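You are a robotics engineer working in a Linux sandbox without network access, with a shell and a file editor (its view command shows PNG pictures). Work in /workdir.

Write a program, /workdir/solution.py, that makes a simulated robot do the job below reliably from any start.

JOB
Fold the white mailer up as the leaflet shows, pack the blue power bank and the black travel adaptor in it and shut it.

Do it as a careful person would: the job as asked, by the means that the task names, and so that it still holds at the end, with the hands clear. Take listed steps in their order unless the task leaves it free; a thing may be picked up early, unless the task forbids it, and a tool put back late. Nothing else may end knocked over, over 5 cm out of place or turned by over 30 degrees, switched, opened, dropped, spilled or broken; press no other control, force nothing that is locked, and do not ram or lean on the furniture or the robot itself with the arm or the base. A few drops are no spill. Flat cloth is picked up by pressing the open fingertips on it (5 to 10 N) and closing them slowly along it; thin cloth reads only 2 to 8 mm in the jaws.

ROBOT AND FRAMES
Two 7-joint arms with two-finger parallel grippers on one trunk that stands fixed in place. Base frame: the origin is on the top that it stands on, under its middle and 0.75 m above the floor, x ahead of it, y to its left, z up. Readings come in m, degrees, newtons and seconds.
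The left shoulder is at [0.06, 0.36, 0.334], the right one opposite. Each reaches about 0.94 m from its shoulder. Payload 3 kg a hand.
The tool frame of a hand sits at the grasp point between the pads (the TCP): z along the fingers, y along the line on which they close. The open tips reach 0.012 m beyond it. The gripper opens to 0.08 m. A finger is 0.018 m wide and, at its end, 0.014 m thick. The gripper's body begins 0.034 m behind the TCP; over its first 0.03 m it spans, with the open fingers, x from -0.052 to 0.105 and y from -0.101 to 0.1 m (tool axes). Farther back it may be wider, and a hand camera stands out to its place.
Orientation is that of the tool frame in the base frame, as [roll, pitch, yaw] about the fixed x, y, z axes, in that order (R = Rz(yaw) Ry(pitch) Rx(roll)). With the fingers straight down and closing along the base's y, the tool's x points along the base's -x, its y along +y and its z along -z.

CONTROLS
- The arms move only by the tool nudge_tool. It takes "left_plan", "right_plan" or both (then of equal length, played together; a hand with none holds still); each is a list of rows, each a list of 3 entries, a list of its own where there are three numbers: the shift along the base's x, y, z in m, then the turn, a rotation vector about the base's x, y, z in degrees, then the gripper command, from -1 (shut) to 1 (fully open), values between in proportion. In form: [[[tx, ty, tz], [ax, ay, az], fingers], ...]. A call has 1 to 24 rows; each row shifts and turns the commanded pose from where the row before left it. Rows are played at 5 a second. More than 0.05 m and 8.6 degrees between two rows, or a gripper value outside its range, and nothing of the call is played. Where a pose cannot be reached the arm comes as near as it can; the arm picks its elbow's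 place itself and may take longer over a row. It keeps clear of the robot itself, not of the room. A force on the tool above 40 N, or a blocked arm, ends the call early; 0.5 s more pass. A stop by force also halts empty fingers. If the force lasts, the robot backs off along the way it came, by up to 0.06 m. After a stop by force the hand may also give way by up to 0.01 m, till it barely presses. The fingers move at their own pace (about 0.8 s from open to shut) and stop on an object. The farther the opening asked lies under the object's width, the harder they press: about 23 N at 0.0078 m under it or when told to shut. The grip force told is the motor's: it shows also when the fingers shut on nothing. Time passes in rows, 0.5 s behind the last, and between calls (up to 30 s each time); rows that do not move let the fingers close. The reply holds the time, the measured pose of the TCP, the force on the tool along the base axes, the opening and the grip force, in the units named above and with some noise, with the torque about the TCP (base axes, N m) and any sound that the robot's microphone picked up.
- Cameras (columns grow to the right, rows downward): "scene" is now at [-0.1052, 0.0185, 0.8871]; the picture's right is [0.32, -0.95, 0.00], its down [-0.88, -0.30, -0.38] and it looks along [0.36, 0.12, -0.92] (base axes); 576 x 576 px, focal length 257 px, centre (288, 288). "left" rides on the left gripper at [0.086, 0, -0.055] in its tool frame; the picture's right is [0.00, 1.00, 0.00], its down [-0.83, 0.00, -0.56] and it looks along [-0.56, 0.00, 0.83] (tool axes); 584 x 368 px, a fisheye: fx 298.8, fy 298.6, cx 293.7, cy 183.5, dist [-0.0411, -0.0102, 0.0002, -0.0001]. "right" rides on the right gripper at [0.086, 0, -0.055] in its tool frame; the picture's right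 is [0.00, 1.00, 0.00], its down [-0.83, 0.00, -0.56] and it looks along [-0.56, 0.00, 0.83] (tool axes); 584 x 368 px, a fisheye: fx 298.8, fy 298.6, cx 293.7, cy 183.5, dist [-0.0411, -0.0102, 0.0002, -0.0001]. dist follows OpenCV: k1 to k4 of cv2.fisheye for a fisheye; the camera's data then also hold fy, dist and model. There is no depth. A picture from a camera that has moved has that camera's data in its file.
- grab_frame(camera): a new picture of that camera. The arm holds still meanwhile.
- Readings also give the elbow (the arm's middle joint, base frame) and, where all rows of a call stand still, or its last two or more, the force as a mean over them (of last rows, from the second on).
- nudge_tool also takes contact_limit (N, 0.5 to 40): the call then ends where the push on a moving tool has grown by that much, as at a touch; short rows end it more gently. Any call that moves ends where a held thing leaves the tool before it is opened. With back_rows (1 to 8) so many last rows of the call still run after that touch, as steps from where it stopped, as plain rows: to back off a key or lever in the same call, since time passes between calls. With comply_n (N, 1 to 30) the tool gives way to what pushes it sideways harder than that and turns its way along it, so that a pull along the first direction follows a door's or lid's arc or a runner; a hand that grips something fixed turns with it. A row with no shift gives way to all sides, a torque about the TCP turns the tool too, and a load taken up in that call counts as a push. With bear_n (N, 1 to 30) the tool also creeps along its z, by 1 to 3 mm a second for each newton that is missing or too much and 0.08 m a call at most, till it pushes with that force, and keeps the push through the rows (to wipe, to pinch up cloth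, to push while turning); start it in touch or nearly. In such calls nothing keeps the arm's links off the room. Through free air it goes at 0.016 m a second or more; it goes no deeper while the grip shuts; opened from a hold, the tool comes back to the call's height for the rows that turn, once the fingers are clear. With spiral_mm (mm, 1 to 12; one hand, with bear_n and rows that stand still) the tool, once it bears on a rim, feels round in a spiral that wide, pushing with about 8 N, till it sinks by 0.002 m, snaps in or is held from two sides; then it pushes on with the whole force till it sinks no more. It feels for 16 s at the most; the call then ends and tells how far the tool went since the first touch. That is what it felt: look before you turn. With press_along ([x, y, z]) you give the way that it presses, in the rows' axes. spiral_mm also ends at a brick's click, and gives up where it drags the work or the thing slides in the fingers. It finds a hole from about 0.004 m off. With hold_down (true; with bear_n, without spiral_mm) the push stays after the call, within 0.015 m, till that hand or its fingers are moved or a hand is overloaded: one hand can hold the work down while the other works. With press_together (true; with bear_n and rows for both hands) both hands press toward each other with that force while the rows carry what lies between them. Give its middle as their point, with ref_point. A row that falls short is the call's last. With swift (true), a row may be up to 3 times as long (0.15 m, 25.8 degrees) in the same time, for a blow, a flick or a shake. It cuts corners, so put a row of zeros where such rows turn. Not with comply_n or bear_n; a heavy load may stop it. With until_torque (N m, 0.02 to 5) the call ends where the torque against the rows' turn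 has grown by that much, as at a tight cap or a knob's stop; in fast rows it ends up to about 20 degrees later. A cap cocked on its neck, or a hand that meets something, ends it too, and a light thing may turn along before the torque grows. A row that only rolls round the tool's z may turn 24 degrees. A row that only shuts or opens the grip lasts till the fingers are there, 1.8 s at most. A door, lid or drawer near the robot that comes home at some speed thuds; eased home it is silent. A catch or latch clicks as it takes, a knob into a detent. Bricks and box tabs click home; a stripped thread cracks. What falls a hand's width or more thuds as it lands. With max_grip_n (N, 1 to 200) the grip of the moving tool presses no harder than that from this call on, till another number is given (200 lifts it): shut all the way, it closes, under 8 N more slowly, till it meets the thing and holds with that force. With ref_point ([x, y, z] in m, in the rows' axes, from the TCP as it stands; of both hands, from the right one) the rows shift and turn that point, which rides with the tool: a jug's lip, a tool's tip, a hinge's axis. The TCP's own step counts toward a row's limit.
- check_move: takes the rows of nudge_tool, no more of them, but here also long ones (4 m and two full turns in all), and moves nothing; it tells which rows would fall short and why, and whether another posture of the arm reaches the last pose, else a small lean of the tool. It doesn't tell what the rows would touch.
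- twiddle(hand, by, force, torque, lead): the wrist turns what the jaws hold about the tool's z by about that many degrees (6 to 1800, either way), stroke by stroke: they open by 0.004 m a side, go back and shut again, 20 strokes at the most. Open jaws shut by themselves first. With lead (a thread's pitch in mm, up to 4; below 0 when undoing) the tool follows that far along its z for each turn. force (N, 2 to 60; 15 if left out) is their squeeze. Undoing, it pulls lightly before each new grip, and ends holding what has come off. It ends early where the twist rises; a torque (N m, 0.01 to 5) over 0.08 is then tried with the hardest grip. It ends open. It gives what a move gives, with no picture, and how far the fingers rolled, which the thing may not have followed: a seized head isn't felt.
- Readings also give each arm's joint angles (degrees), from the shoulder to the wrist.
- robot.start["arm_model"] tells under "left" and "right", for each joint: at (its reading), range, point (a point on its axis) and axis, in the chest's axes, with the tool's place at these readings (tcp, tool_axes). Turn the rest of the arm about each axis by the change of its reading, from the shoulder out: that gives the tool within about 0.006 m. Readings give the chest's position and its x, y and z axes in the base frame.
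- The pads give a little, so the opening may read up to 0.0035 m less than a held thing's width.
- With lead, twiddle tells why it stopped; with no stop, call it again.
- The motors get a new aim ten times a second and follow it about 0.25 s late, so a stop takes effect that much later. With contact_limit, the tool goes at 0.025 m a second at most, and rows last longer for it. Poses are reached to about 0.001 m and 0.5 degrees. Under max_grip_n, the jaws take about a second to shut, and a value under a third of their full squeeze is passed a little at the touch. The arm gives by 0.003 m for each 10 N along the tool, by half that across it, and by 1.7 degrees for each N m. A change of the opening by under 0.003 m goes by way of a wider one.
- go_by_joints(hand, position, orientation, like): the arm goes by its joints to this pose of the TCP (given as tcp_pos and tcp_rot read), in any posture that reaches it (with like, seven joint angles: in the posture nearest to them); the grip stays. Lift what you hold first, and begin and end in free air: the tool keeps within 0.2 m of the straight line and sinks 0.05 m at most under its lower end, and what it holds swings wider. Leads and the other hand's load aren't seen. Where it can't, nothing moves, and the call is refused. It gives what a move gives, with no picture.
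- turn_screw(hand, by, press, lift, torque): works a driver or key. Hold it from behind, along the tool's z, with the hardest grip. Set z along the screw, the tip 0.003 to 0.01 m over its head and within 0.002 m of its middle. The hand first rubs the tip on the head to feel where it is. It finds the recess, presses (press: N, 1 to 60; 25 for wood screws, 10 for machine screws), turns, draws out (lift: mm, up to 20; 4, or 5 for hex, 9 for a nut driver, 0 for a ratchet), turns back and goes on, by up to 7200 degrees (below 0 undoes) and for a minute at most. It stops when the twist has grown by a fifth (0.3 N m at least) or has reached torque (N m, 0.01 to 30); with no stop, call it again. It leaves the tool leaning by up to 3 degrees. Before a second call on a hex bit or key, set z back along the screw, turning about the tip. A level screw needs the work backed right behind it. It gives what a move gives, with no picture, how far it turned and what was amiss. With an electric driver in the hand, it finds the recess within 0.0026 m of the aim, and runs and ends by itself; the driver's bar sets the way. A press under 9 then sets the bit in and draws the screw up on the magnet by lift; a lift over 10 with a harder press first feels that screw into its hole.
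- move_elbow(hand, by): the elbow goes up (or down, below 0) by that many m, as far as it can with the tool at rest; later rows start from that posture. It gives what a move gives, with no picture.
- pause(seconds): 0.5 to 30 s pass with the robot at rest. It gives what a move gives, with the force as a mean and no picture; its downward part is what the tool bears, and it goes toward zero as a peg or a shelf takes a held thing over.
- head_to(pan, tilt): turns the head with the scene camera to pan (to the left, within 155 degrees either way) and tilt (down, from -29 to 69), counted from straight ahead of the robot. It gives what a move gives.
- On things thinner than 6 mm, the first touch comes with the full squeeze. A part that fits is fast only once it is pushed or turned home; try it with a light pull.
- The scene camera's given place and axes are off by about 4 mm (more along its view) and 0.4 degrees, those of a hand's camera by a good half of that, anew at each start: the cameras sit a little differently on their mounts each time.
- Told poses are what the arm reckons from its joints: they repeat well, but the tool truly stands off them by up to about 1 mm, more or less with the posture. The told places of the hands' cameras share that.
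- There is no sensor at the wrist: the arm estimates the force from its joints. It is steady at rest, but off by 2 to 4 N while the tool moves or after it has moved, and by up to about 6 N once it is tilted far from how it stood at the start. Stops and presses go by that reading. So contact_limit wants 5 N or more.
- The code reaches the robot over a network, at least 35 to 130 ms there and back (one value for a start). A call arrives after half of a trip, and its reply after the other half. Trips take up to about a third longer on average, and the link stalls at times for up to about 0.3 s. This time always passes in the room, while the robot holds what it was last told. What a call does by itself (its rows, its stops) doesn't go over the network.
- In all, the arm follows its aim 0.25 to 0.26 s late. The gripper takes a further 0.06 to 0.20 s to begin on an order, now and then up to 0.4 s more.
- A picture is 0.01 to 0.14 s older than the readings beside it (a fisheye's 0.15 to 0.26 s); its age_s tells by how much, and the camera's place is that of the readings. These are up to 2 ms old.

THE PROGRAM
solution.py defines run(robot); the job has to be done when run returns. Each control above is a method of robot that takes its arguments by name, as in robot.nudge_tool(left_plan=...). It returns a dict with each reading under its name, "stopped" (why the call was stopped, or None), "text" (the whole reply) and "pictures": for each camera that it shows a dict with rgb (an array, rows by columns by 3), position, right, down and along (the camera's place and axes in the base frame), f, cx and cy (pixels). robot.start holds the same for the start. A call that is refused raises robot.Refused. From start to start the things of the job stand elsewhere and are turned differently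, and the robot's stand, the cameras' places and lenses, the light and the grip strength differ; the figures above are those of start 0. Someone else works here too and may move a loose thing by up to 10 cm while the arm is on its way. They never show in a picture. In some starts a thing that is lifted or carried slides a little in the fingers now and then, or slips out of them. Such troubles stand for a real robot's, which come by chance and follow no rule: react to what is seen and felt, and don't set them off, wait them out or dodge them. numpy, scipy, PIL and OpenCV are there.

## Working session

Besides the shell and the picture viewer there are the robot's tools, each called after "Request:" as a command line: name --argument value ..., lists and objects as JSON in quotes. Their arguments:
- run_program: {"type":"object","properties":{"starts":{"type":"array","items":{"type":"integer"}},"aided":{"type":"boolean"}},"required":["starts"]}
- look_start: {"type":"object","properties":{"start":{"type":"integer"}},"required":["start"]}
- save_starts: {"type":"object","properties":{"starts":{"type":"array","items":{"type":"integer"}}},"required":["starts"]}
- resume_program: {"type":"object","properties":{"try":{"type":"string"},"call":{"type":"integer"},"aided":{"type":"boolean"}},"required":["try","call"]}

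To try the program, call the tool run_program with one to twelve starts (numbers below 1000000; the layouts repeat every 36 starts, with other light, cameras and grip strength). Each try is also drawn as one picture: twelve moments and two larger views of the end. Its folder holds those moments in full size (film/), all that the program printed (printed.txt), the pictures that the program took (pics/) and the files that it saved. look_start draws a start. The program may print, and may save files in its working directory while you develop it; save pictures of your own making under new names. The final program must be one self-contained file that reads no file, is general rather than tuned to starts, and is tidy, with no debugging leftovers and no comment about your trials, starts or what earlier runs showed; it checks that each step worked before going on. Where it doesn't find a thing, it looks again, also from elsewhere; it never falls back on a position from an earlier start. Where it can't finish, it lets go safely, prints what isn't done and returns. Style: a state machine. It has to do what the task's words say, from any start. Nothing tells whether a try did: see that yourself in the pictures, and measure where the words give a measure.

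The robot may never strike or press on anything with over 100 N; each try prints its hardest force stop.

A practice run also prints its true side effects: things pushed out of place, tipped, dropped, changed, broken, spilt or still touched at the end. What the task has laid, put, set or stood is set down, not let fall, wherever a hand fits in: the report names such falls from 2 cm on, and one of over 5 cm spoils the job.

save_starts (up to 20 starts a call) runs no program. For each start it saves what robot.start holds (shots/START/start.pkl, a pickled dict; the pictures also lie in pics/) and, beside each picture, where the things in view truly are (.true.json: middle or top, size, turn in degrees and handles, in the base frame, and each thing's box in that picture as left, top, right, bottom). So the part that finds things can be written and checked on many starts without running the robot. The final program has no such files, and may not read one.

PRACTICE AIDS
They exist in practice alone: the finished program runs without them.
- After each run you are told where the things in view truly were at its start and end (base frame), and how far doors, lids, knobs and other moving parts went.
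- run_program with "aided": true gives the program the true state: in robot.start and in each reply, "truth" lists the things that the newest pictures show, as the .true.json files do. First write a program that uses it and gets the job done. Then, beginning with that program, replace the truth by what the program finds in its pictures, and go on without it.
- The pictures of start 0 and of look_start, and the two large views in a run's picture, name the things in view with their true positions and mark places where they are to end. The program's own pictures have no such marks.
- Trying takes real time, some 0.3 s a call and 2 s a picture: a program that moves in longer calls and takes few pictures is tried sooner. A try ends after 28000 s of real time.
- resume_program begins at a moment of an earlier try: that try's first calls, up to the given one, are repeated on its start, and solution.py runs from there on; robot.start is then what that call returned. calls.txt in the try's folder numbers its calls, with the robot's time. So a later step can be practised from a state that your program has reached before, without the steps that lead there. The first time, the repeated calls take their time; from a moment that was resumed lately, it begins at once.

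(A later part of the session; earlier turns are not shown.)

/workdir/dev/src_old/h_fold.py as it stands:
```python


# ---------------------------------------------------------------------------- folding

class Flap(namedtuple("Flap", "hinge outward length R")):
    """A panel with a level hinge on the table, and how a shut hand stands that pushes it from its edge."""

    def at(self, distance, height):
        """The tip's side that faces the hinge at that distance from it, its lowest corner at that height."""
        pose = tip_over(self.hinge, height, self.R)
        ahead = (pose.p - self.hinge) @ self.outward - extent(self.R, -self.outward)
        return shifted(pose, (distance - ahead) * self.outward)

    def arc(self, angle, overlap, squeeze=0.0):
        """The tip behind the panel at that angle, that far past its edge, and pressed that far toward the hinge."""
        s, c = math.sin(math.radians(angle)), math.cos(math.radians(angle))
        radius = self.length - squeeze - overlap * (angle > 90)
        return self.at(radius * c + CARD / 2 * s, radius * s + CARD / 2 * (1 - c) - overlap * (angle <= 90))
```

```bash
cd /workdir; cat dev/src/f_items.py dev/src/g_slide.py dev/src/i_job.py
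```

```text
# ---------------------------------------------------------------------------- handling the two items

Grasp = namedtuple("Grasp", "hand R")
ASIDE = 0.42  # An item that far to the side is clear of the folding.


def in_the_way(item, place):
    return (footprint(item, place)[:, 1] * np.sign(place.y)).min() < (0.345 if place.y > 0 else 0.315)


class Handler:
    """Picks the items up and sets them down."""

    def __init__(self, rig, eyes):
        self.rig, self.eyes = rig, eyes

    def grasps(self, item, place, leans=(0,), skews=(0,)):
        """The grasps on two flat sides that the arms reach with ease, the most upright first."""
        options = []
        for hand in HANDS:
            radius = np.linalg.norm(place.at() - FOOT[hand])
            for turn in range(90, 450, 360 // item.ways):
                for skew in skews:
                    for lean in leans:
                        yaw = place.yaw + turn + skew
                        if radius < 0.75:
                            options.append((lean + 1.5 * abs(skew) + 25 * (radius > 0.45) - turn % 180 / 90,
                                            Grasp(hand, attitude(yaw, lean, yaw))))
        for _, grasp in sorted(options, key=lambda option: option[0]):
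            if self.rig.can_work(grasp.hand, tip_over(place.at(), 0.004, grasp.R)):
                yield grasp

    def parking(self, item, grasp):
        """The pose that sets an item down at the side of the table, where an upright hand gets it again; or None."""
        rig, room, hand = self.rig, self.eyes.room_for(item), grasp.hand
        start = polar(hand, tip_over(self.eyes.places[item].at(), 0.03, grasp.R))

        def wrist_is_free(pose):
            wrist = balls(hand, posture(hand, pose))[WRIST_BALLS]
            return ((room.distance(wrist) > wrist[:, 3]) | (wrist[:, 2] - wrist[:, 3] > 0.28)).all()

        def way_is_free(pose):
            return all(rig.ease(hand, from_polar(hand, values)) > -0.3 for values in np.linspace(start, polar(hand, pose), 5)[1:-1])

        spots = Room.cells()[::2, ::2].reshape(-1, 2)
        radius = np.linalg.norm(spots - FOOT[hand][:2], axis=1)
        margin = np.minimum(room.distance(spots) - 0.02, room.inside(spots))
        cost = np.abs(radius - 0.38) + 4 * np.maximum(0.09 - margin, 0)
        usable = np.flatnonzero((margin > 0.06) & (radius > 0.345) & (radius < 0.6) & (spots[:, 0] > 0.1)
                                & (spots[:, 1] * SIDE[hand] > ASIDE))
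        lean = math.degrees(math.acos(min(1, -grasp.R[2, 2])))
        cramped = None
        for spot in spots[usable[np.argsort(cost[usable])[:20]]]:
            for yaw in (bearing(spot - FOOT[hand][:2]), 90 * SIDE[hand], 0, -40 * SIDE[hand]):
                pose = tip_over(spot, 0.004, attitude(yaw, lean, yaw))
                if rig.ease(hand, pose) > 0.3 and rig.can_work(hand, tip_over(spot, 0.004, attitude(yaw))) and way_is_free(pose):
                    if wrist_is_free(pose):
                        return pose
                    cramped = cramped or pose
        return cramped

    def draw_out(self, item, place):
        """Drags an item that no grasp reaches away from the nearer arm's foot, by a fingertip on its top."""
        rig = self.rig
        nearer = min(HANDS, key=lambda name: np.linalg.norm(place.at() - FOOT[name]))
        outward = bearing(place.at() - FOOT[nearer])
        way = 0.07 * heading(outward * 0.4)
        for hand, lean, share in itertools.product((nearer, OTHER[nearer]), (25, 35, 45, 58), (1, 0.7, 0.4, 0)):
            start = tip_over(place.at(), item.height, attitude(share * outward, lean, share * outward))
            if rig.can_work(hand, start, shifted(start, way)):
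                rig.rest(OTHER[hand])
                rig.hover(hand, start, 0)
                rig.descend({hand: start}, 0.004)
                rig.by(hand, -0.0065 * UP, step=0.0015)
                rig.by(hand, way, step=0.005)
                rig.leave(hand)
                self.eyes.item_near(item, place.moved(way), hand)
                return
        raise Trouble("the %s is out of reach" % item.name)

    def holds(self, grasp):
        return 0.043 < self.rig.gap(grasp.hand) < 0.067

    def check_grip(self, item, grasp):
        if not self.holds(grasp):
            self.eyes.forget(item)
            raise Trouble("the %s slipped out of the fingers" % item.name)

    def pick(self, item, place, grasp, height):
        """Grips an item with the fingertips at a height and lifts it a little; gives the pose of the grip."""
        rig, hand = self.rig, grasp.hand
        over = tip_over(place.at(), item.height + 0.06, grasp.R)
        rig.rest(OTHER[hand])
        rig.hover(hand, over, OPEN)
        rig.descend({hand: over}, 0)
        seen = self.eyes.item_near(item, place, hand)
        if np.linalg.norm(seen.at() - place.at()) > 0.02 or abs(seen.yaw - place.yaw) > 12:
            raise Trouble("the %s lies elsewhere now" % item.name)
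        R = about(UP, seen.yaw - place.yaw) @ grasp.R
        rig.must({hand: tip_over(seen.at(), item.height + 0.01, R)}, step=0.025)
        if rig.feel(hand, tip_over(seen.at(), height, R), step=0.004, limit=8):
            raise Trouble("a finger came down on the %s" % item.name)
        rig.grip(hand, 0, max_grip_n=200)
        if not (self.holds(grasp) and rig.by(hand, 0.02 * UP, step=0.01) and self.holds(grasp)):
            self.set_down(grasp, tip_over(seen.at(), height, R))
            raise Trouble("the fingers did not get the %s" % item.name)
        return tip_over(seen.at(), height, R)

    def carry(self, item, grasp, goal, low):
        """Takes an item round the arm's foot, low and over the table, so that a slip does no harm."""
        rig, room, hand = self.rig, self.eyes.room_for(item, only_tall=True), grasp.hand
        way = np.linspace(polar(hand, rig.aim[hand]), polar(hand, goal), 21)
        for values in way[1:-1]:
            while values[1] > 0.245 and room.inside(FOOT[hand] + values[1] * heading(values[0])) < 0.045:
                values[1] -= 0.005
            values[5] = max(values[5], 170 * (0.31 - values[1]))
        near_things = room.distance(np.array([from_polar(hand, values).p for values in way])) < 0.11
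        way[:, 2] = low + TIP + np.where(np.convolve(near_things, np.ones(3), "same") > 0, 0.09, 0.02)
        rig.must({hand: [from_polar(hand, values) for values in way]}, step=0.025)
        self.check_grip(item, grasp)

    def set_down(self, grasp, pose):
        rig, hand = self.rig, grasp.hand
        rig.move({hand: shifted(pose, 0.015 * UP)}, step=0.015)
        rig.feel(hand, shifted(pose, -0.002 * UP), step=0.003, limit=7)
        rig.grip(hand, OPEN)
        rig.leave(hand, over=0.04)

    def take(self, item, place, grasp, height, onward):
        """Picks an item up and goes on with it; if that fails, what the fingers still hold is put back."""
        origin = self.pick(item, place, grasp, height)
        try:
            onward()
        except Trouble:
            if self.holds(grasp):
                self.carry(item, grasp, origin, height)
                self.set_down(grasp, origin)
            raise

    def put_aside(self, item):
        place = self.eyes.item(item)
        for grasp in self.grasps(item, place, (0, 14, 28, 40), (0, -15, 15)):
            goal = self.parking(item, grasp)
            if goal:
                self.take(item, place, grasp, 0.004, lambda: self.carry(item, grasp, goal, 0.004))
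                self.set_down(grasp, goal)
                self.eyes.item_near(item, Place(*goal.p[:2], bearing(goal.R[:, 1])), grasp.hand)
                return
        self.draw_out(item, place)

    def pack(self, item, box, X):
        """Lowers an item into the mailer till the hand's body meets the rim, a finger's width over the bottom."""
        rig, place, height = self.rig, self.eyes.item(item), 0.012
        grasp = next(self.grasps(item, place), None)
        if grasp is None:
            self.put_aside(item)
            return
        hand, R = grasp.hand, attitude(box.yaw + 90)
        beside, over = (tip_over(point, 0.09 + height, R) for point in (box.at(-SIDE[hand] * 0.16, 0.01), box.at(X, 0.004)))

        def put_in():
            self.carry(item, grasp, beside, height)
            rig.must({hand: [beside, over]}, step=0.025)
            self.check_grip(item, grasp)
            if rig.feel(hand, tip_over(box.at(X, 0.004), 0.038, R), step=0.008, limit=8) and rig.pose(hand).p[2] > 0.075:
                rig.must({hand: [over, beside]}, step=0.02)
                raise Trouble("the %s met the rim" % item.name)

        self.take(item, place, grasp, height, put_in)
        rig.feel(hand, tip_over(box.at(X, 0.004), 0.028, R))
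        rig.grip(hand, rig.gap(hand) + 0.008)
        rig.dwell(1)
        rig.leave(hand, over=0.06)
        self.eyes.forget(item)


# ---------------------------------------------------------------------------- sliding the flat blank

DRAG_SPOTS = np.array([(X, Y) for X in np.arange(-0.2, 0.21, 0.025) for Y in np.arange(-0.105, 0.29, 0.025)
                       if cv2.pointPolygonTest(OUTLINE.astype(np.float32), (X, Y), True) > 0.02])


class Slider:
    """Shifts and turns the blank on the table with a shut hand."""

    def __init__(self, rig, eyes):
        self.rig, self.eyes = rig, eyes

    def come_down(self, hand, pose):
        rig = self.rig
        rig.rest(OTHER[hand])
        rig.hover(hand, pose, 0)
        rig.descend({hand: pose}, 0.004)

    def push(self, hand, path, way_in):
        rig = self.rig
        ends = (path[0], path[len(path) // 2], path[-1])
        turn = wrap(bearing(path[-1] - path[-2]) - bearing(path[2] - path[1])) if len(path) > 3 else 0

        def poses(yaw, points):
            return [tip_over(point, 0.0008, attitude(yaw + turn * share))
                    for point, share in zip(points, np.linspace(0, 1, len(points)))]

        def comfort(yaw):
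            return min(rig.ease(hand, pose) for pose in poses(yaw, ends)) - abs(wrap(yaw)) / 1000

        way = poses(max((way_in + quarter for quarter in (0, 90, 180, 270)), key=comfort), path)
        self.come_down(hand, way[0])
        rig.move({hand: way[0]}, step=0.002)
        rig.move({hand: way}, step=0.009)
        away = path[-2] - path[-1]
        rig.by(hand, np.r_[0.004 * away / np.linalg.norm(away), 0.003])
        rig.leave(hand)

    def drag_pose(self, spots, shift):
        """The first of the spots that a hand, on a corner of its fingertip, can take along the shift."""
        best = (-math.inf, None, None)
        for rank, spot in enumerate(spots):
            for hand in sorted(HANDS, key=lambda name: -(spot[1] + shift[1] / 2) * SIDE[name]):
                outward = bearing(spot + shift / 2 - FOOT[hand])
                for toward in (outward / 2, 0, outward):
                    pose = tip_over(spot, CARD, attitude(toward + 30 * SIDE[hand], 22, toward))
                    ease = min(self.rig.ease(hand, place) for place in (pose, shifted(pose, shift), above(hand, pose, HOVER)))
                    best = max(best, (min(ease, 0.5) - 0.01 * rank, hand, pose), key=lambda option: option[0])
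                    if ease >= 0.5:
                        return hand, pose
        if best[0] < 0:
            raise Trouble("no hand reaches the mailer")
        return best[1:]

    def drag(self, place, shift):
        """Drags from a spot in line with the blank's middle, so that it turns little."""
        rig, room = self.rig, self.eyes.room
        shift = vec(shift[0], shift[1], 0)
        shift *= min(1.03, 0.24 / np.linalg.norm(shift))
        spots = place.spread(DRAG_SPOTS)
        arm = spots - place.spread(MIDDLE)
        aside = np.abs(arm[:, 0] * shift[1] - arm[:, 1] * shift[0]) / np.linalg.norm(shift)
        usable = np.all([(room.inside(points) > 0.02) & (points[:, 0] > 0.125)
                         & (np.linalg.norm(points - FOOT[hand][:2], axis=1) > 0.24)
                         for points in (spots, spots + shift[:2]) for hand in HANDS], 0)
        order = np.argsort(3 * aside + np.linalg.norm(arm, axis=1) + 10 * ~usable)[:16]
        hand, pose = self.drag_pose([np.r_[spot, 0] for spot in spots[order]], shift)
        self.come_down(hand, pose)
        if rig.move({hand: shifted(pose, -0.003 * UP)}, step=0.0015):
            rig.by(hand, shift, step=0.006)
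        rig.leave(hand)
        self.eyes.expect(place.moved(shift))

    def slide(self, place, goal):
        """One push or drag that takes the blank toward its goal."""
        hand, path, way_in = plan_slide(place, goal, self.eyes.room_for(None))
        if hand:
            self.push(hand, path, way_in)
        else:
            self.drag(place, path)


# ---------------------------------------------------------------------------- the job

class Job:
    """A state machine. A state looks first: it works and stays till its goal is seen, and then names the next."""

    # State: what it brings about, and how often it may be entered.
    STATES = {
        "survey": ("finding the things", 3),
        "clear": ("making room", 9),
        "lay_out": ("laying the blank out", 36),
        "tuck": ("creasing the tuck flap", 6),
        "wings": ("folding the lid's wings", 10),
        "back": ("folding the back wall", 5),
        "front": ("folding the front wall", 7),
        "left_ears": ("turning the left ears in", 7),
        "right_ears": ("turning the right ears in", 7),
        "right_side": ("locking the right side", 7),
        "left_side": ("locking the left side", 6),
        "pack": ("packing the power bank and the adaptor", 14),
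        "lid": ("shutting the lid", 10),
    }

    def __init__(self, rig, eyes):
        self.rig, self.eyes = rig, eyes
        self.handler, self.slider, self.folder = Handler(rig, eyes), Slider(rig, eyes), Folder(rig, eyes)
        self.squeezed_twice = []

    def run(self, state="survey"):
        visits = dict.fromkeys(self.STATES, 0)
        while state != "done" and visits[state] < self.STATES[state][1]:
            visits[state] += 1
            try:
                state = getattr(self, state)() or state
            except (Trouble, self.rig.robot.Refused) as trouble:
                print("While %s: %s." % (self.STATES[state][0], trouble))
                self.rig.let_go(*HANDS)
        try:
            self.rig.rest(*HANDS)
        except Trouble as trouble:
            print("While drawing back: %s." % trouble)
        left = list(self.STATES)[list(self.STATES).index(state):] if state != "done" else []
        print("Not done: %s." % ", ".join(self.STATES[name][0] for name in left) if left else "Done.")

    def survey(self):
        self.eyes.survey()
        return "clear"

    def clear(self):
        for item in ITEMS:
            if in_the_way(item, self.eyes.item(item)):
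                return self.handler.put_aside(item)
        return "lay_out"

    def lay_out(self):
        place = self.eyes.blank()
        if any(in_the_way(item, self.eyes.item(item)) for item in ITEMS):
            return "clear"
        if abs(place.x - FLAT_PLACE.x) > 0.009 or not near(place, FLAT_PLACE, 0.02, 3.4):
            return self.slider.slide(place, FLAT_PLACE)
        self.eyes.calibrate()
        return "tuck"

    def tuck(self):
        shape = self.eyes.look()
        if shape.angles["tuck"] > 40:
            return "wings"
        if not near(shape.place, FLAT_PLACE, 0.03, 7):
            return "lay_out"
        return self.folder.crease_tuck(shape)

    def wings(self):
        shape = self.eyes.look()
        hands = [hand for hand in HANDS if shape.angles[hand + " wing"] < 82]
        if not hands:
            return "back"
        if near(shape.place, WING_PLACE, 0.022, 8):
            return self.folder.crease_wings(shape, hands)
        if shape.angles["right wing"] > 75:
            return self.folder.carry(shape, WING_PLACE)
        if abs(wrap(shape.place.yaw - WING_PLACE.yaw)) < 6:
            return self.slider.drag(shape.place, WING_PLACE.at() - shape.place.at())
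        return self.slider.slide(shape.place, WING_PLACE)

    def back(self):
        shape = self.eyes.look()
        if shape.angles["back"] > 60:
            return "front"
        return self.folder.crease_back(shape)

    def front(self):
        shape = self.eyes.look()
        if shape.angles["front"] > 70:
            return "left_ears"
        if not near(shape.place, SIDE_PLACE["left"], 0.02, 4):
            return self.folder.carry(shape, SIDE_PLACE["left"])
        return self.folder.crease_front(shape)

    def ears(self, hand, following):
        shape = self.eyes.look()
        walls = [wall for wall in ("front", "back") if shape.angles["%s %s ear" % (hand, wall)] < 76]
        if not walls:
            return following
        if not near(shape.place, SIDE_PLACE[hand], 0.02, 4):
            return self.folder.carry(shape, SIDE_PLACE[hand])
        return self.folder.turn_ears(shape, hand, walls)

    def left_ears(self):
        return self.ears("left", "right_ears")

    def right_ears(self):
        return self.ears("right", "right_side")

    def check_lock(self, shape, hand, following):
        """A side that stands is locked if both its tabs were heard, or if it still stands after a second squeeze."""
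        if self.rig.clicks < 2 and hand not in self.squeezed_twice:
            self.squeezed_twice.append(hand)
            return self.folder.squeeze_again(shape, hand)
        self.eyes.fast += of(hand, LOCKED)
        return following

    def right_side(self):
        shape = self.eyes.look()
        if shape.angles["right outer"] > 80:
            return self.check_lock(shape, "right", "left_side")
        if not near(shape.place, SIDE_PLACE["right"], 0.02, 4):
            return self.folder.carry(shape, SIDE_PLACE["right"])
        return self.folder.fold_right_side(shape)

    def left_side(self):
        shape = self.eyes.look()
        if shape.angles["left outer"] > 80:
            return self.check_lock(shape, "left", "pack")
        return self.folder.fold_left_side(shape)

    def pack(self):
        shape = self.eyes.look()
        inside = self.eyes.packed()
        if len(inside) == len(ITEMS):
            return "lid"
        if not near(shape.place, PACK_PLACE, 0.02, 6):
            return self.folder.carry(shape, PACK_PLACE)
        item = next(item for item in ITEMS if item not in inside)
        side = -np.sign(sum(inside.values()) + 1e-6)
        return self.handler.pack(item, shape.place, side * (0.026 if item == BANK else 0.03))

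    def lid(self):
        shape = self.eyes.look()
        if shape.angles["back"] + shape.angles["lid"] > 152 and self.eyes.look_at_lid() > 175:
            return "done"
        if shape.angles["back"] + shape.angles["lid"] < 75 and not near(shape.place, PACK_PLACE, 0.025, 10):
            return self.folder.carry(shape, PACK_PLACE)
        return self.folder.work_lid(self.eyes.shape)


def run(robot):
    rig = Rig(robot)
    Job(rig, Eyes(rig)).run()
```

```bash
cd /workdir; cat dev/src/h_fold.py
```

```text
# ---------------------------------------------------------------------------- folding

# Where the mailer has to lie for each step, so that both arms have room and the table still bears it.
FLAT_PLACE = Place(0.052, 0, -90)
WING_PLACE = Place(0.122, 0, -90)
BACK_PLACE = Place(0.146, 0, -90)
SIDE_PLACE = {"left": Place(0.295, -0.04, -90), "right": Place(0.295, 0.075, -90)}
LAST_WALL_PLACE = Place(0.322, -0.056, -90)
PACK_PLACE = Place(0.28, 0, -90)

SPRUNG = 16  # The angle at which a panel rests after its first lift.
# Angles of a side's outer wall and of its inner wall against that, as the side is first lifted and then rolled.
SIDE_LIFT = ((3, 11), (7, 13), (10, 15), (13, 19), (16, 23), (19, 26), (25, 29), (31, 32), (38, 35), (45, 38), (50, 42))
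SIDE_RAISE = ((18, 2), (22, 3), (25, 5), (27, 11), (28, 22), (33, 25), (38, 29), (45, 33), (52, 37), (62, 41), (75, 46))
SIDE_ROLL = ((87, 55), (90, 70), (90, 80), (90, 90))
# Opening, X and height of fingertips that squeeze a side; they rise as its tabs ride up on the bottom.
SIDE_SQUEEZE = ((0.04, 0.0755, 0.033), (0.032, 0.0795, 0.033), (0.024, 0.0835, 0.032), (0.02, 0.085, 0.0335),
                (0.016, 0.087, 0.0355), (0.012, 0.0885, 0.0375), (0.0085, 0.0895, 0.039))
# Slope of the lid, distance of the rear fingertip from its hinge, and opening, as the lid is shut.
LID_SHUT = ((100, 0.11, 0.044), (110, 0.103, 0.044), (120, 0.095, 0.048), (128, 0.085, 0.052), (134, 0.077, 0.052),
            (139, 0.07, 0.052), (143, 0.066, 0.052), (148, 0.065, 0.052), (154, 0.065, 0.052), (157, 0.065, 0.058),
            (159, 0.065, 0.066), (161, 0.065, 0.073), (164, 0.066, 0.08), (172, 0.066, 0.08), (178, 0.066, 0.08),
            (183, 0.066, 0.08))
LID_HINGE = vec(0.063, 0.074)


def slope(degrees):
    return heading(degrees)[:2]


def side_edge(outer, inner, length=0.07):
    """X and height of the point on the outside of an inner wall that lies that far from its hinge."""
    return (vec(0.093, CARD / 2) + 0.073 * slope(outer) + 0.007 * slope(outer + inner / 2)
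            + length * slope(outer + inner) + CARD / 2 * slope(outer + inner - 90))


def near(place, goal, distance=0.012, angle=3.0):
    return np.linalg.norm(place.at() - goal.at()) < distance and abs(wrap(place.yaw - goal.yaw)) < angle


class Flap(namedtuple("Flap", "hinge outward length R")):
    """A panel with a level hinge on the table, and how a shut hand stands that pushes it from its edge."""

    def at(self, distance, height):
        """The tip's side that faces the hinge at that distance from it, its lowest corner at that height."""
        pose = tip_over(self.hinge, height, self.R)
        ahead = (pose.p - self.hinge) @ self.outward - extent(self.R, -self.outward)
        return shifted(pose, (distance - ahead) * self.outward)

    def beyond(self, gap, height):
        return self.at(self.length + gap, height)

    def arc(self, angle, overlap, squeeze=0.0):
        """The tip behind the panel at that angle, that far past its edge, and pressed that far toward the hinge."""
        c, s = slope(angle)
        radius = self.length - squeeze - overlap * (angle > 90)
        return self.at(radius * c + CARD / 2 * s, radius * s + CARD / 2 * (1 - c) - overlap * (angle <= 90))


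class Folder:
    """The folds of the mailer. Card springs back, so each crease is bent well past where it is to stay."""

    def __init__(self, rig, eyes):
        self.rig, self.eyes = rig, eyes

    def approach(self, hand, pose, opening):
        """Hovers over a pose and makes sure that the mailer is still where it was."""
        self.rig.hover(hand, pose, opening)
        self.eyes.confirm(hand)

    def hold_down(self, hand, pose, opening):
        self.rig.rest(OTHER[hand])
        self.approach(hand, pose, opening)
        self.rig.press(hand, pose)

    def pinch(self, hand, pose, **options):
        rig = self.rig
        rig.opening[hand] = 0.01
        rig.must({hand: pose}, step=0.003)
        rig.grip(hand, 0, **options)
        if not 0.0012 < rig.gap(hand) < 0.006:
            raise Trouble("the fingers missed the card")

    # ------------------------------------------------------------------------ panels with a level hinge

    def prise(self, flaps):
        """Lifts flat panels by pushing on their cut edges, so that they stay far enough up for a finger."""
        rig = self.rig
        heights = rig.seat({hand: flap.beyond(0.008, 0) for hand, flap in flaps.items()})
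        if len(flaps) == 1:
            (hand, flap), = flaps.items()
            error = rig.find_edge(hand, flap.beyond(0, heights[hand]), flap.outward)
            flaps = {hand: flap._replace(hinge=flap.hinge + error)}
        rig.must({hand: flap.beyond(-0.003, heights[hand]) for hand, flap in flaps.items()}, step=0.002, wait=1)
        rig.must({hand: [flap.arc(angle, -heights[hand], 0.003) for angle in np.linspace(2, 47, 10)]
                  for hand, flap in flaps.items()})
        rig.must({hand: [flap.arc(47, 0, -0.006), flap.beyond(0.01, 0.6 * flap.length)]
                  for hand, flap in flaps.items()}, step=0.012)

    def bend(self, flaps, start, top, overlap):
        """Pushes raised panels over to the top angle, with the tips at last that far past their edges."""
        rig = self.rig
        start = min(start, 80)
        rig.must({hand: [flap.arc(start, -0.02, -0.008), flap.arc(start, 0.011, -0.007)]
                  for hand, flap in flaps.items()}, step=0.012)
        up = np.r_[np.linspace(start, 90, math.ceil((90 - start) / 7) + 1), np.arange(top, 95, -6.0)[::-1]]
        rig.must({hand: [flap.arc(angle, np.interp(angle, (90, 120, max(top, 121)), (0.011, 0.013, overlap)),
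                                  0.002 * (angle < 110)) for angle in up] for hand, flap in flaps.items()})
        rig.dwell()
        rig.must({hand: [flap.arc(angle, np.interp(angle, (120, max(top, 121)), (0.013, overlap)))
                         for angle in np.arange(top - 10, 0.55 * top - 25, -10)] for hand, flap in flaps.items()})

    def fold_flap(self, hand, flap, angle, top, overlap=0.013):
        self.rig.hover(hand, flap.beyond(0.008, 0), 0)
        if angle < 9:
            self.prise({hand: flap})
        else:
            self.rig.descend({hand: flap.arc(min(angle, 80), 0, -0.008)}, 0.02)
        self.bend({hand: flap}, max(angle, SPRUNG), top, overlap)
        self.rig.leave(*HANDS, over=0.05)

    def crease_tuck(self, shape):
        """The tuck flap is left springy: pressing on the front wall, it keeps the lid shut."""
        box = shape.place
        self.hold_down("left", tip_over(box.at(-0.068, 0.12), CARD, attitude(box.yaw + 18)), 0.04)
        flap = Flap(box.at(0.04, 0.254), heading(box.yaw + 90), 0.0665, attitude(box.yaw + 180))
        self.fold_flap("right", flap, shape.angles["tuck"], 112)

    def crease_wings(self, shape, hands):
        """Two flat wings are prised against each other; else one is folded while the other hand holds the lid."""
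        rig, box = self.rig, shape.place
        broad = {hand: Flap(box.at(-SIDE[hand] * 0.082, 0.206), heading(box.yaw + 90 + 90 * SIDE[hand]), 0.063,
                            attitude(box.yaw + 90)) for hand in HANDS}
        narrow = {hand: flap._replace(R=attitude(box.yaw + 90 - 90 * SIDE[hand])) for hand, flap in broad.items()}
        if max(shape.angles[hand + " wing"] for hand in HANDS) < 9:
            rig.hover("left", broad["left"].beyond(0.008, 0), 0)
            self.approach("right", broad["right"].beyond(0.008, 0), 0)
            self.prise(broad)
            self.bend(narrow, SPRUNG, 154, 0.024)
            rig.leave(*HANDS, over=0.05)
            return
        hand, other = hands[0], OTHER[hands[0]]
        self.hold_down(other, tip_over(box.at(-SIDE[other] * 0.075, 0.09), CARD,
                                       attitude(box.yaw + 90 - 70 * SIDE[other])), 0)
        self.fold_flap(hand, narrow[hand], shape.angles[hand + " wing"], 154, 0.024)

    def crease_front(self, shape):
        box = shape.place
        self.hold_down("left", tip_over(box.at(-0.115, 0.042), CARD, attitude(box.yaw - 90, 4, box.yaw - 90)), 0.07)
        flap = Flap(box.at(0.025, -0.0615), heading(box.yaw - 90), 0.0725, attitude(box.yaw + 180))
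        self.fold_flap("right", flap, shape.angles["front"], 140)

    # ------------------------------------------------------------------------ the back wall, by a wing of the lid

    @staticmethod
    def on_wing(box, back, short=0.0):
        """The right hand on the right wing, with the back wall at an angle and the lid level."""
        Y, z = vec(0.0615, CARD / 2) + (0.0725 - short) * slope(back) + (0.062, 0.03)
        return Pose(box.at(0.082, Y, z), attitude(box.yaw + 90))

    def take_wing(self, shape):
        rig, pose = self.rig, self.on_wing(shape.place, shape.angles["back"])
        self.approach("right", pose, 0.03)
        rig.descend({"right": pose}, 0.05)
        rig.must({"right": pose}, step=0.015)
        self.pinch("right", pose)

    def drop_wing(self, goal, back):
        rig = self.rig
        rig.must({"right": self.on_wing(goal, back)}, step=0.012)
        self.eyes.expect(goal)
        rig.grip("right", 0.03)
        rig.leave("right", over=0.06)

    def crease_back(self, shape):
        """The wing cranks the back wall over and then takes the mailer forward."""
        rig, box, back = self.rig, BACK_PLACE, shape.angles["back"]
        hold = tip_over(box.at(-0.058, -0.034), CARD, attitude(box.yaw + 90))
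        rig.rest("right")
        rig.hover("left", hold, 0.04)
        self.take_wing(shape)
        rig.must({"right": self.on_wing(box, back)}, step=0.01)
        self.eyes.expect(box)
        rig.press("left", shifted(hold, -0.001 * UP))
        for start in (back, 80):
            rig.must({"right": [self.on_wing(box, angle, 0.0005) for angle in np.arange(137, start, -6.5)[::-1]]})
            rig.dwell()
            rig.must({"right": [self.on_wing(box, angle, 0.0005) for angle in np.linspace(130, 80, 7)]})
        rig.leave("left")
        self.drop_wing(SIDE_PLACE["left"], 73)

    # ------------------------------------------------------------------------ carrying by the front wall

    @staticmethod
    def on_front(box, X, lean=0.0):
        return tip_over(box.at(X, -0.0615 - lean), 0.056, attitude(box.yaw + 180))

    def take_front(self, shape, X):
        rig = self.rig
        start = self.on_front(shape.place, X, 0.05 * slope(shape.angles["front"])[0])
        rig.rest("left")
        self.approach("right", start, 0.03)
        rig.descend({"right": start}, 0.03)
        rig.must({"right": start}, step=0.015)
        self.pinch("right", self.on_front(shape.place, X), max_grip_n=200)

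    def drop_front(self, goal, X):
        rig = self.rig
        rig.move({"right": self.on_front(goal, X)}, step=0.01)
        self.eyes.expect(goal)
        rig.grip("right", 0.03)
        rig.leave("right")

    def carry(self, shape, goal):
        if shape.angles["front"] > 60:
            self.take_front(shape, 0.03)
            self.drop_front(goal, 0.03)
        else:
            self.rig.rest("left")
            self.take_wing(shape)
            self.drop_wing(goal, shape.angles["back"])

    # ------------------------------------------------------------------------ the ears

    def turn_ear(self, shape, hand, wall):
        """On a back ear the hand leans out, so that it passes the lid's wing."""
        rig, box = self.rig, shape.place
        sx, sy = -SIDE[hand], 1 if wall == "back" else -1

        def fork(angle, lean_out=0.0):
            c, s = slope(angle)
            along = sx * c * heading(box.yaw) - sy * s * heading(box.yaw + 90)
            lean = np.interp(angle, (50, 120), (0, 16)) if wall == "back" else 0
            point = box.at(sx * 0.09, sy * (0.0615 + lean_out)) + (0.049 if wall == "back" else 0.042) * along
            return tip_over(point, 0.05 - 0.009 * slope(lean)[1], attitude(bearing(-along), lean, bearing(along)))

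        start = max(shape.angles["%s %s ear" % (hand, wall)], 0)
        rig.hover(hand, fork(start, 0.012), 0.05)
        rig.descend({hand: fork(start, 0.012)}, 0.035)
        rig.must({hand: shifted(fork(start, 0.012), 0.002 * UP)}, step=0.02)
        self.pinch(hand, fork(start), max_grip_n=12)
        rig.must({hand: [fork(angle) for angle in np.arange(153, start, -8.0)[::-1]]}, wait=1)
        rig.dwell()
        rig.must({hand: [fork(angle) for angle in np.linspace(153, 88, 9)]})
        rig.grip(hand, 0.02, max_grip_n=200)
        rig.leave(hand, over=0.04)

    def turn_ears(self, shape, hand, walls):
        box, other = shape.place, OTHER[hand]
        X = 0.175 if other == "right" else -0.155
        self.hold_down(other, tip_over(box.at(X, 0.04), CARD, attitude(box.yaw + 90 - 90 * SIDE[other])), 0)
        for wall in walls:
            self.turn_ear(shape, hand, wall)
        self.rig.leave(other, over=0.01)

    def gather_ears(self, box):
        """The left hand draws both left ears together, which stands the front and back walls up and holds the box."""
        rig = self.rig
        steps = [(opening, tip_over(box.at(-0.092, Y), z, attitude(box.yaw + turn))) for opening, Y, z, turn in (
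            (0.044, 0.004, 0.07, 6), (0.036, 0.003, 0.068, 9), (0.028, 0.002, 0.066, 12), (0.02, 0.001, 0.063, 15),
            (0.012, 0, 0.06, 18), (0.006, 0, 0.057, 18))]
        rig.rest("right")
        self.approach("left", steps[0][1], steps[0][0])
        rig.descend({"left": steps[0][1]}, 0.012)
        for rig.opening["left"], pose in steps:
            rig.must({"left": pose}, step=0.002, wait=1)

    # ------------------------------------------------------------------------ the side walls

    def lift_side(self, box, hand):
        """Prises a side up on one corner of the fingertip, gets the other corner below its edge and creases it."""
        rig, sx = self.rig, -SIDE[hand]
        rig.hover(hand, tip_over(box.at(sx * 0.26), 0, attitude(box.yaw + 90 + 90 * sx)), 0)
        self.eyes.expect(box)
        box = self.eyes.glance(hand).place
        upright, outward = attitude(box.yaw + 90 + 90 * sx), sx * heading(box.yaw)
        radial = bearing(box.at(sx * 0.25) - FOOT[hand])
        first = upright.T @ (-0.009 * outward - 0.0145 * heading(box.yaw + 90)) + TIP * UP

        def touching(corner, Y, X, z, yaw, lean):
            R = about(heading(radial + 90), lean) @ about(UP, -sx * yaw) @ upright
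            return Pose(box.at(sx * X, Y, z) - R @ corner, R)

        def on_first(X, z, yaw=6, lean=0):
            return touching(first, -0.0145, X, z, yaw, lean)

        height = rig.seat({hand: on_first(0.251, 0)})[hand]
        box = box.moved(rig.find_edge(hand, on_first(0.243, height), outward))
        rig.must({hand: on_first(0.24, height)}, step=0.001, wait=1)
        lift = [side_edge(0, angle, 0.0665) + (0, height) for angle in (1, 3, 6, 10)]
        rig.must({hand: [on_first(*point) for point in lift]})
        X, z = lift[-1]
        flush = on_first(X, z, 0, 15)
        second = flush.R.T @ (box.at(sx * X, 0.0145, z) - flush.p)
        rig.must({hand: [on_first(X, z, 6, lean) for lean in (4, 8, 12, 15, 15)] + [on_first(X, z, 3, 15), flush]
                  + [touching(second, 0.0145, X, z, yaw, lean) for yaw, lean in (
                      (-3, 15), (-5, 15), (-5, 15), (-5, 11), (-5, 7), (-5, 3), (-5, 0), (0, 0))]})
        path = [side_edge(*angles) + (-0.0035 if angles[0] < 20 else -0.002, height) for angles in SIDE_LIFT]
        rig.must({hand: [touching(second, 0.0145, X, z, 0, 0) for X, z in path]}, step=0.01)
        rig.dwell(2)
        rig.must({hand: [on_first(0.19, 0.12, 0), on_first(0.225, 0.1, 0)]}, step=0.015)
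        return box

    def roll_side(self, box, hand):
        """One finger rolls the inner wall over the ears, and both squeeze the side till its tabs click home."""
        rig, sx, R = self.rig, -SIDE[hand], attitude(box.yaw + 90)

        def astride(X, z):
            return tip_over(box.at(sx * X, 0.004), z, R)

        def face(X, z):
            return astride(X + 0.0145 + rig.opening[hand] / 2, z)

        def behind(outer, inner, squeeze=0.0):
            over = outer + inner > 90
            X, z = side_edge(outer, inner, 0.07 - 0.015 * over)
            return face(X - squeeze, z - 0.015 * (not over))

        rig.must({hand: [face(0.245, 0.08), face(0.25, 0.04)]}, step=0.015)
        rig.must({hand: [behind(*angles, 0.001) for angles in SIDE_RAISE]}, step=0.012)
        for rig.opening[hand] in (0.016, 0.032, 0.048, 0.065):
            rig.must({hand: behind(*SIDE_RAISE[-1], 0.001)})
        rig.must({hand: [behind(*angles) for angles in SIDE_ROLL] + [face(0.033, 0.063)]}, step=0.008)
        for rig.opening[hand] in (0.056, 0.048):
            rig.must({hand: face(0.033, 0.063)})
        rig.must({hand: face(0.033, 0.033)}, step=0.005)
        rig.clicks = 0
        for rig.opening[hand], X, z in SIDE_SQUEEZE:
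            rig.must({hand: astride(X, z)}, step=0.002, wait=1 if rig.opening[hand] > 0.022 else 2)
        self.squeeze_home(box, hand)

    def squeeze_home(self, box, hand):
        """With the fingers astride a side: squeezes it and pushes it down till both tabs have clicked."""
        rig = self.rig

        def astride(X, z):
            return tip_over(box.at(-SIDE[hand] * X, 0.004), z, attitude(box.yaw + 90))

        for force in (6, 9, 6):
            rig.opening[hand] = 0.014
            rig.must({hand: astride(0.0895, 0.039)}, step=0.003, wait=2)
            if rig.clicks >= 2:
                break
            rig.opening[hand] = 0
            rig.must({hand: astride(0.0885, 0.039)}, wait=4, max_grip_n=force)
            for z in (0.034, 0.031, 0.029, 0.027, 0.025):
                if rig.clicks < 2 and rig.force(hand)[2] < 22:
                    rig.move({hand: astride(0.0885, z)}, step=0.002, wait=1)
        rig.grip(hand, 0.03, max_grip_n=200)
        rig.leave(hand, over=0.055)

    def squeeze_again(self, shape, hand):
        """For a side that stands, though its tabs were not heard."""
        pose = tip_over(shape.place.at(-SIDE[hand] * 0.0835, 0.004), 0.039, attitude(shape.place.yaw + 90))
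        self.rig.rest(OTHER[hand])
        self.approach(hand, pose, 0.045)
        self.rig.descend({hand: pose}, 0.045)
        self.rig.must({hand: pose}, step=0.008)
        self.squeeze_home(shape.place, hand)

    def fold_side(self, shape, hand):
        rig, box = self.rig, shape.place
        if shape.angles[hand + " outer"] < 12:
            box = self.lift_side(box, hand)
        else:
            pose = tip_over(box.at(-SIDE[hand] * 0.26), 0.1, attitude(box.yaw + 90))
            rig.hover(hand, pose, 0)
            rig.descend({hand: pose}, 0)
        self.eyes.expect(box)
        seen = self.eyes.glance(hand)
        if seen.angles[hand + " outer"] < 12:
            raise Trouble("the side did not stay up")
        self.roll_side(seen.place, hand)

    def fold_right_side(self, shape):
        self.gather_ears(shape.place)
        self.fold_side(shape, "right")
        self.rig.leave("left")

    def fold_left_side(self, shape):
        rig = self.rig
        self.take_front(shape, 0.07)
        try:
            hold = self.on_front(LAST_WALL_PLACE, 0.07)
            rig.must({"right": hold}, step=0.01)
            rig.must({"right": shifted(hold, -0.003 * UP)}, step=0.001)
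            self.fold_side(shape._replace(place=LAST_WALL_PLACE), "left")
        finally:
            rig.let_go("left")
            rig.rest("left")
            self.drop_front(PACK_PLACE, 0.07)

    # ------------------------------------------------------------------------ the lid

    def raise_lid(self, box, start):
        rig, R = self.rig, attitude(box.yaw + 90, 20, box.yaw + 90)

        def behind(angle, gap):
            past = angle > 70
            Y, z = (LID_HINGE + (0.108 if past else 0.1215) * slope(angle) + CARD / 2 * slope(angle - 90)
                    + 0.0103 * slope(-20) + TIP * past * slope(70))
            return Pose(box.at(0, Y + gap, z), R)

        self.approach("right", shifted(behind(start, 0.04), 0.06 * UP), 0)
        rig.must({"right": [behind(start, 0.04), behind(start, 0.015)]}, step=0.02)
        rig.must({"right": [behind(start, 0)] + [behind(angle, -0.002) for angle in np.arange(105, start, -5)[::-1]]},
                 step=0.012)
        rig.dwell(2)
        rig.must({"right": [behind(angle, 0) for angle in (95, 85, 75, 71)]})
        rig.by("right", 0.1 * UP, step=0.015)

    def tuck_lid(self, box, start):
        """Astride the lid's front crease, one right finger pushes the lid down and the other steers the tuck flap in.

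        Meanwhile the left fingers stand behind the back wall, or the flap would push the mailer away.
        """
        rig = self.rig

        def astride(angle, distance):
            Y, z = LID_HINGE + distance * slope(angle) + CARD / 2 * slope(angle - 90)
            return tip_over(box.at(0, Y - rig.opening["right"] / 2), z, attitude(box.yaw + 180))

        def behind(X, gap, height):
            return tip_over(box.at(X, 0.07 + gap), 0.058 + height, attitude(box.yaw - 90, 38, box.yaw + 90))

        def follow(low, high):
            for angle, distance, opening in LID_SHUT:
                if low < angle <= high:
                    rig.opening["right"] = opening
                    rig.must({"right": astride(max(angle, start + 3), distance)}, step=0.006)
                    if rig.force("right")[2] > 18 and angle < 175:
                        raise Trouble("the lid met something")

        rig.opening["right"] = LID_SHUT[0][2]
        first = shifted(astride(start, 0.12), 0.008 * heading(box.yaw + 90))
        rig.hover("left", behind(-0.19, 0.035, 0.05), 0.05)
        rig.must({"left": behind(-0.19, 0.035, 0.05)})
        self.approach("right", shifted(first, 0.055 * UP), LID_SHUT[0][2])
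        rig.must({"right": shifted(first, 0.055 * UP)}, wait=3)
        rig.must({"right": shifted(first, -0.006 * UP)}, step=0.008)
        follow(0, 128 if start < 115 else 100)
        try:
            rig.must({"left": [behind(-0.08, 0.035, 0.035), behind(0, 0.03, 0.02), behind(0, 0.015, 0)]}, step=0.02)
            rig.must({"left": behind(0, 0, 0)}, step=0.004)
            follow(128 if start < 115 else 100, 157)
        finally:
            rig.move({"left": [behind(0, 0.03, 0.005), behind(-0.08, 0.05, 0.035), behind(-0.19, 0.05, 0.05)]}, step=0.02)
        follow(157, 190)
        rig.dwell()
        rig.by("right", 0.03 * UP, step=0.006)
        rig.leave(*HANDS)

    def press_lid(self, box):
        pose = tip_over(box.at(0, -0.035), 0.0755, attitude(box.yaw + 180))
        self.approach("right", pose, 0)
        self.rig.descend({"right": pose}, 0.035)
        self.rig.move({"right": shifted(pose, -0.004 * UP)}, step=0.004)
        self.rig.dwell()
        self.rig.leave("right")

    def work_lid(self, shape):
        """Does the next thing that the lid needs."""
        start = shape.angles["back"] + shape.angles["lid"]
        self.rig.rest("left")
        if start < 75:
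            self.raise_lid(shape.place, start - 3)
        elif start < 155:
            self.tuck_lid(shape.place, start)
        else:
            self.press_lid(shape.place)
```

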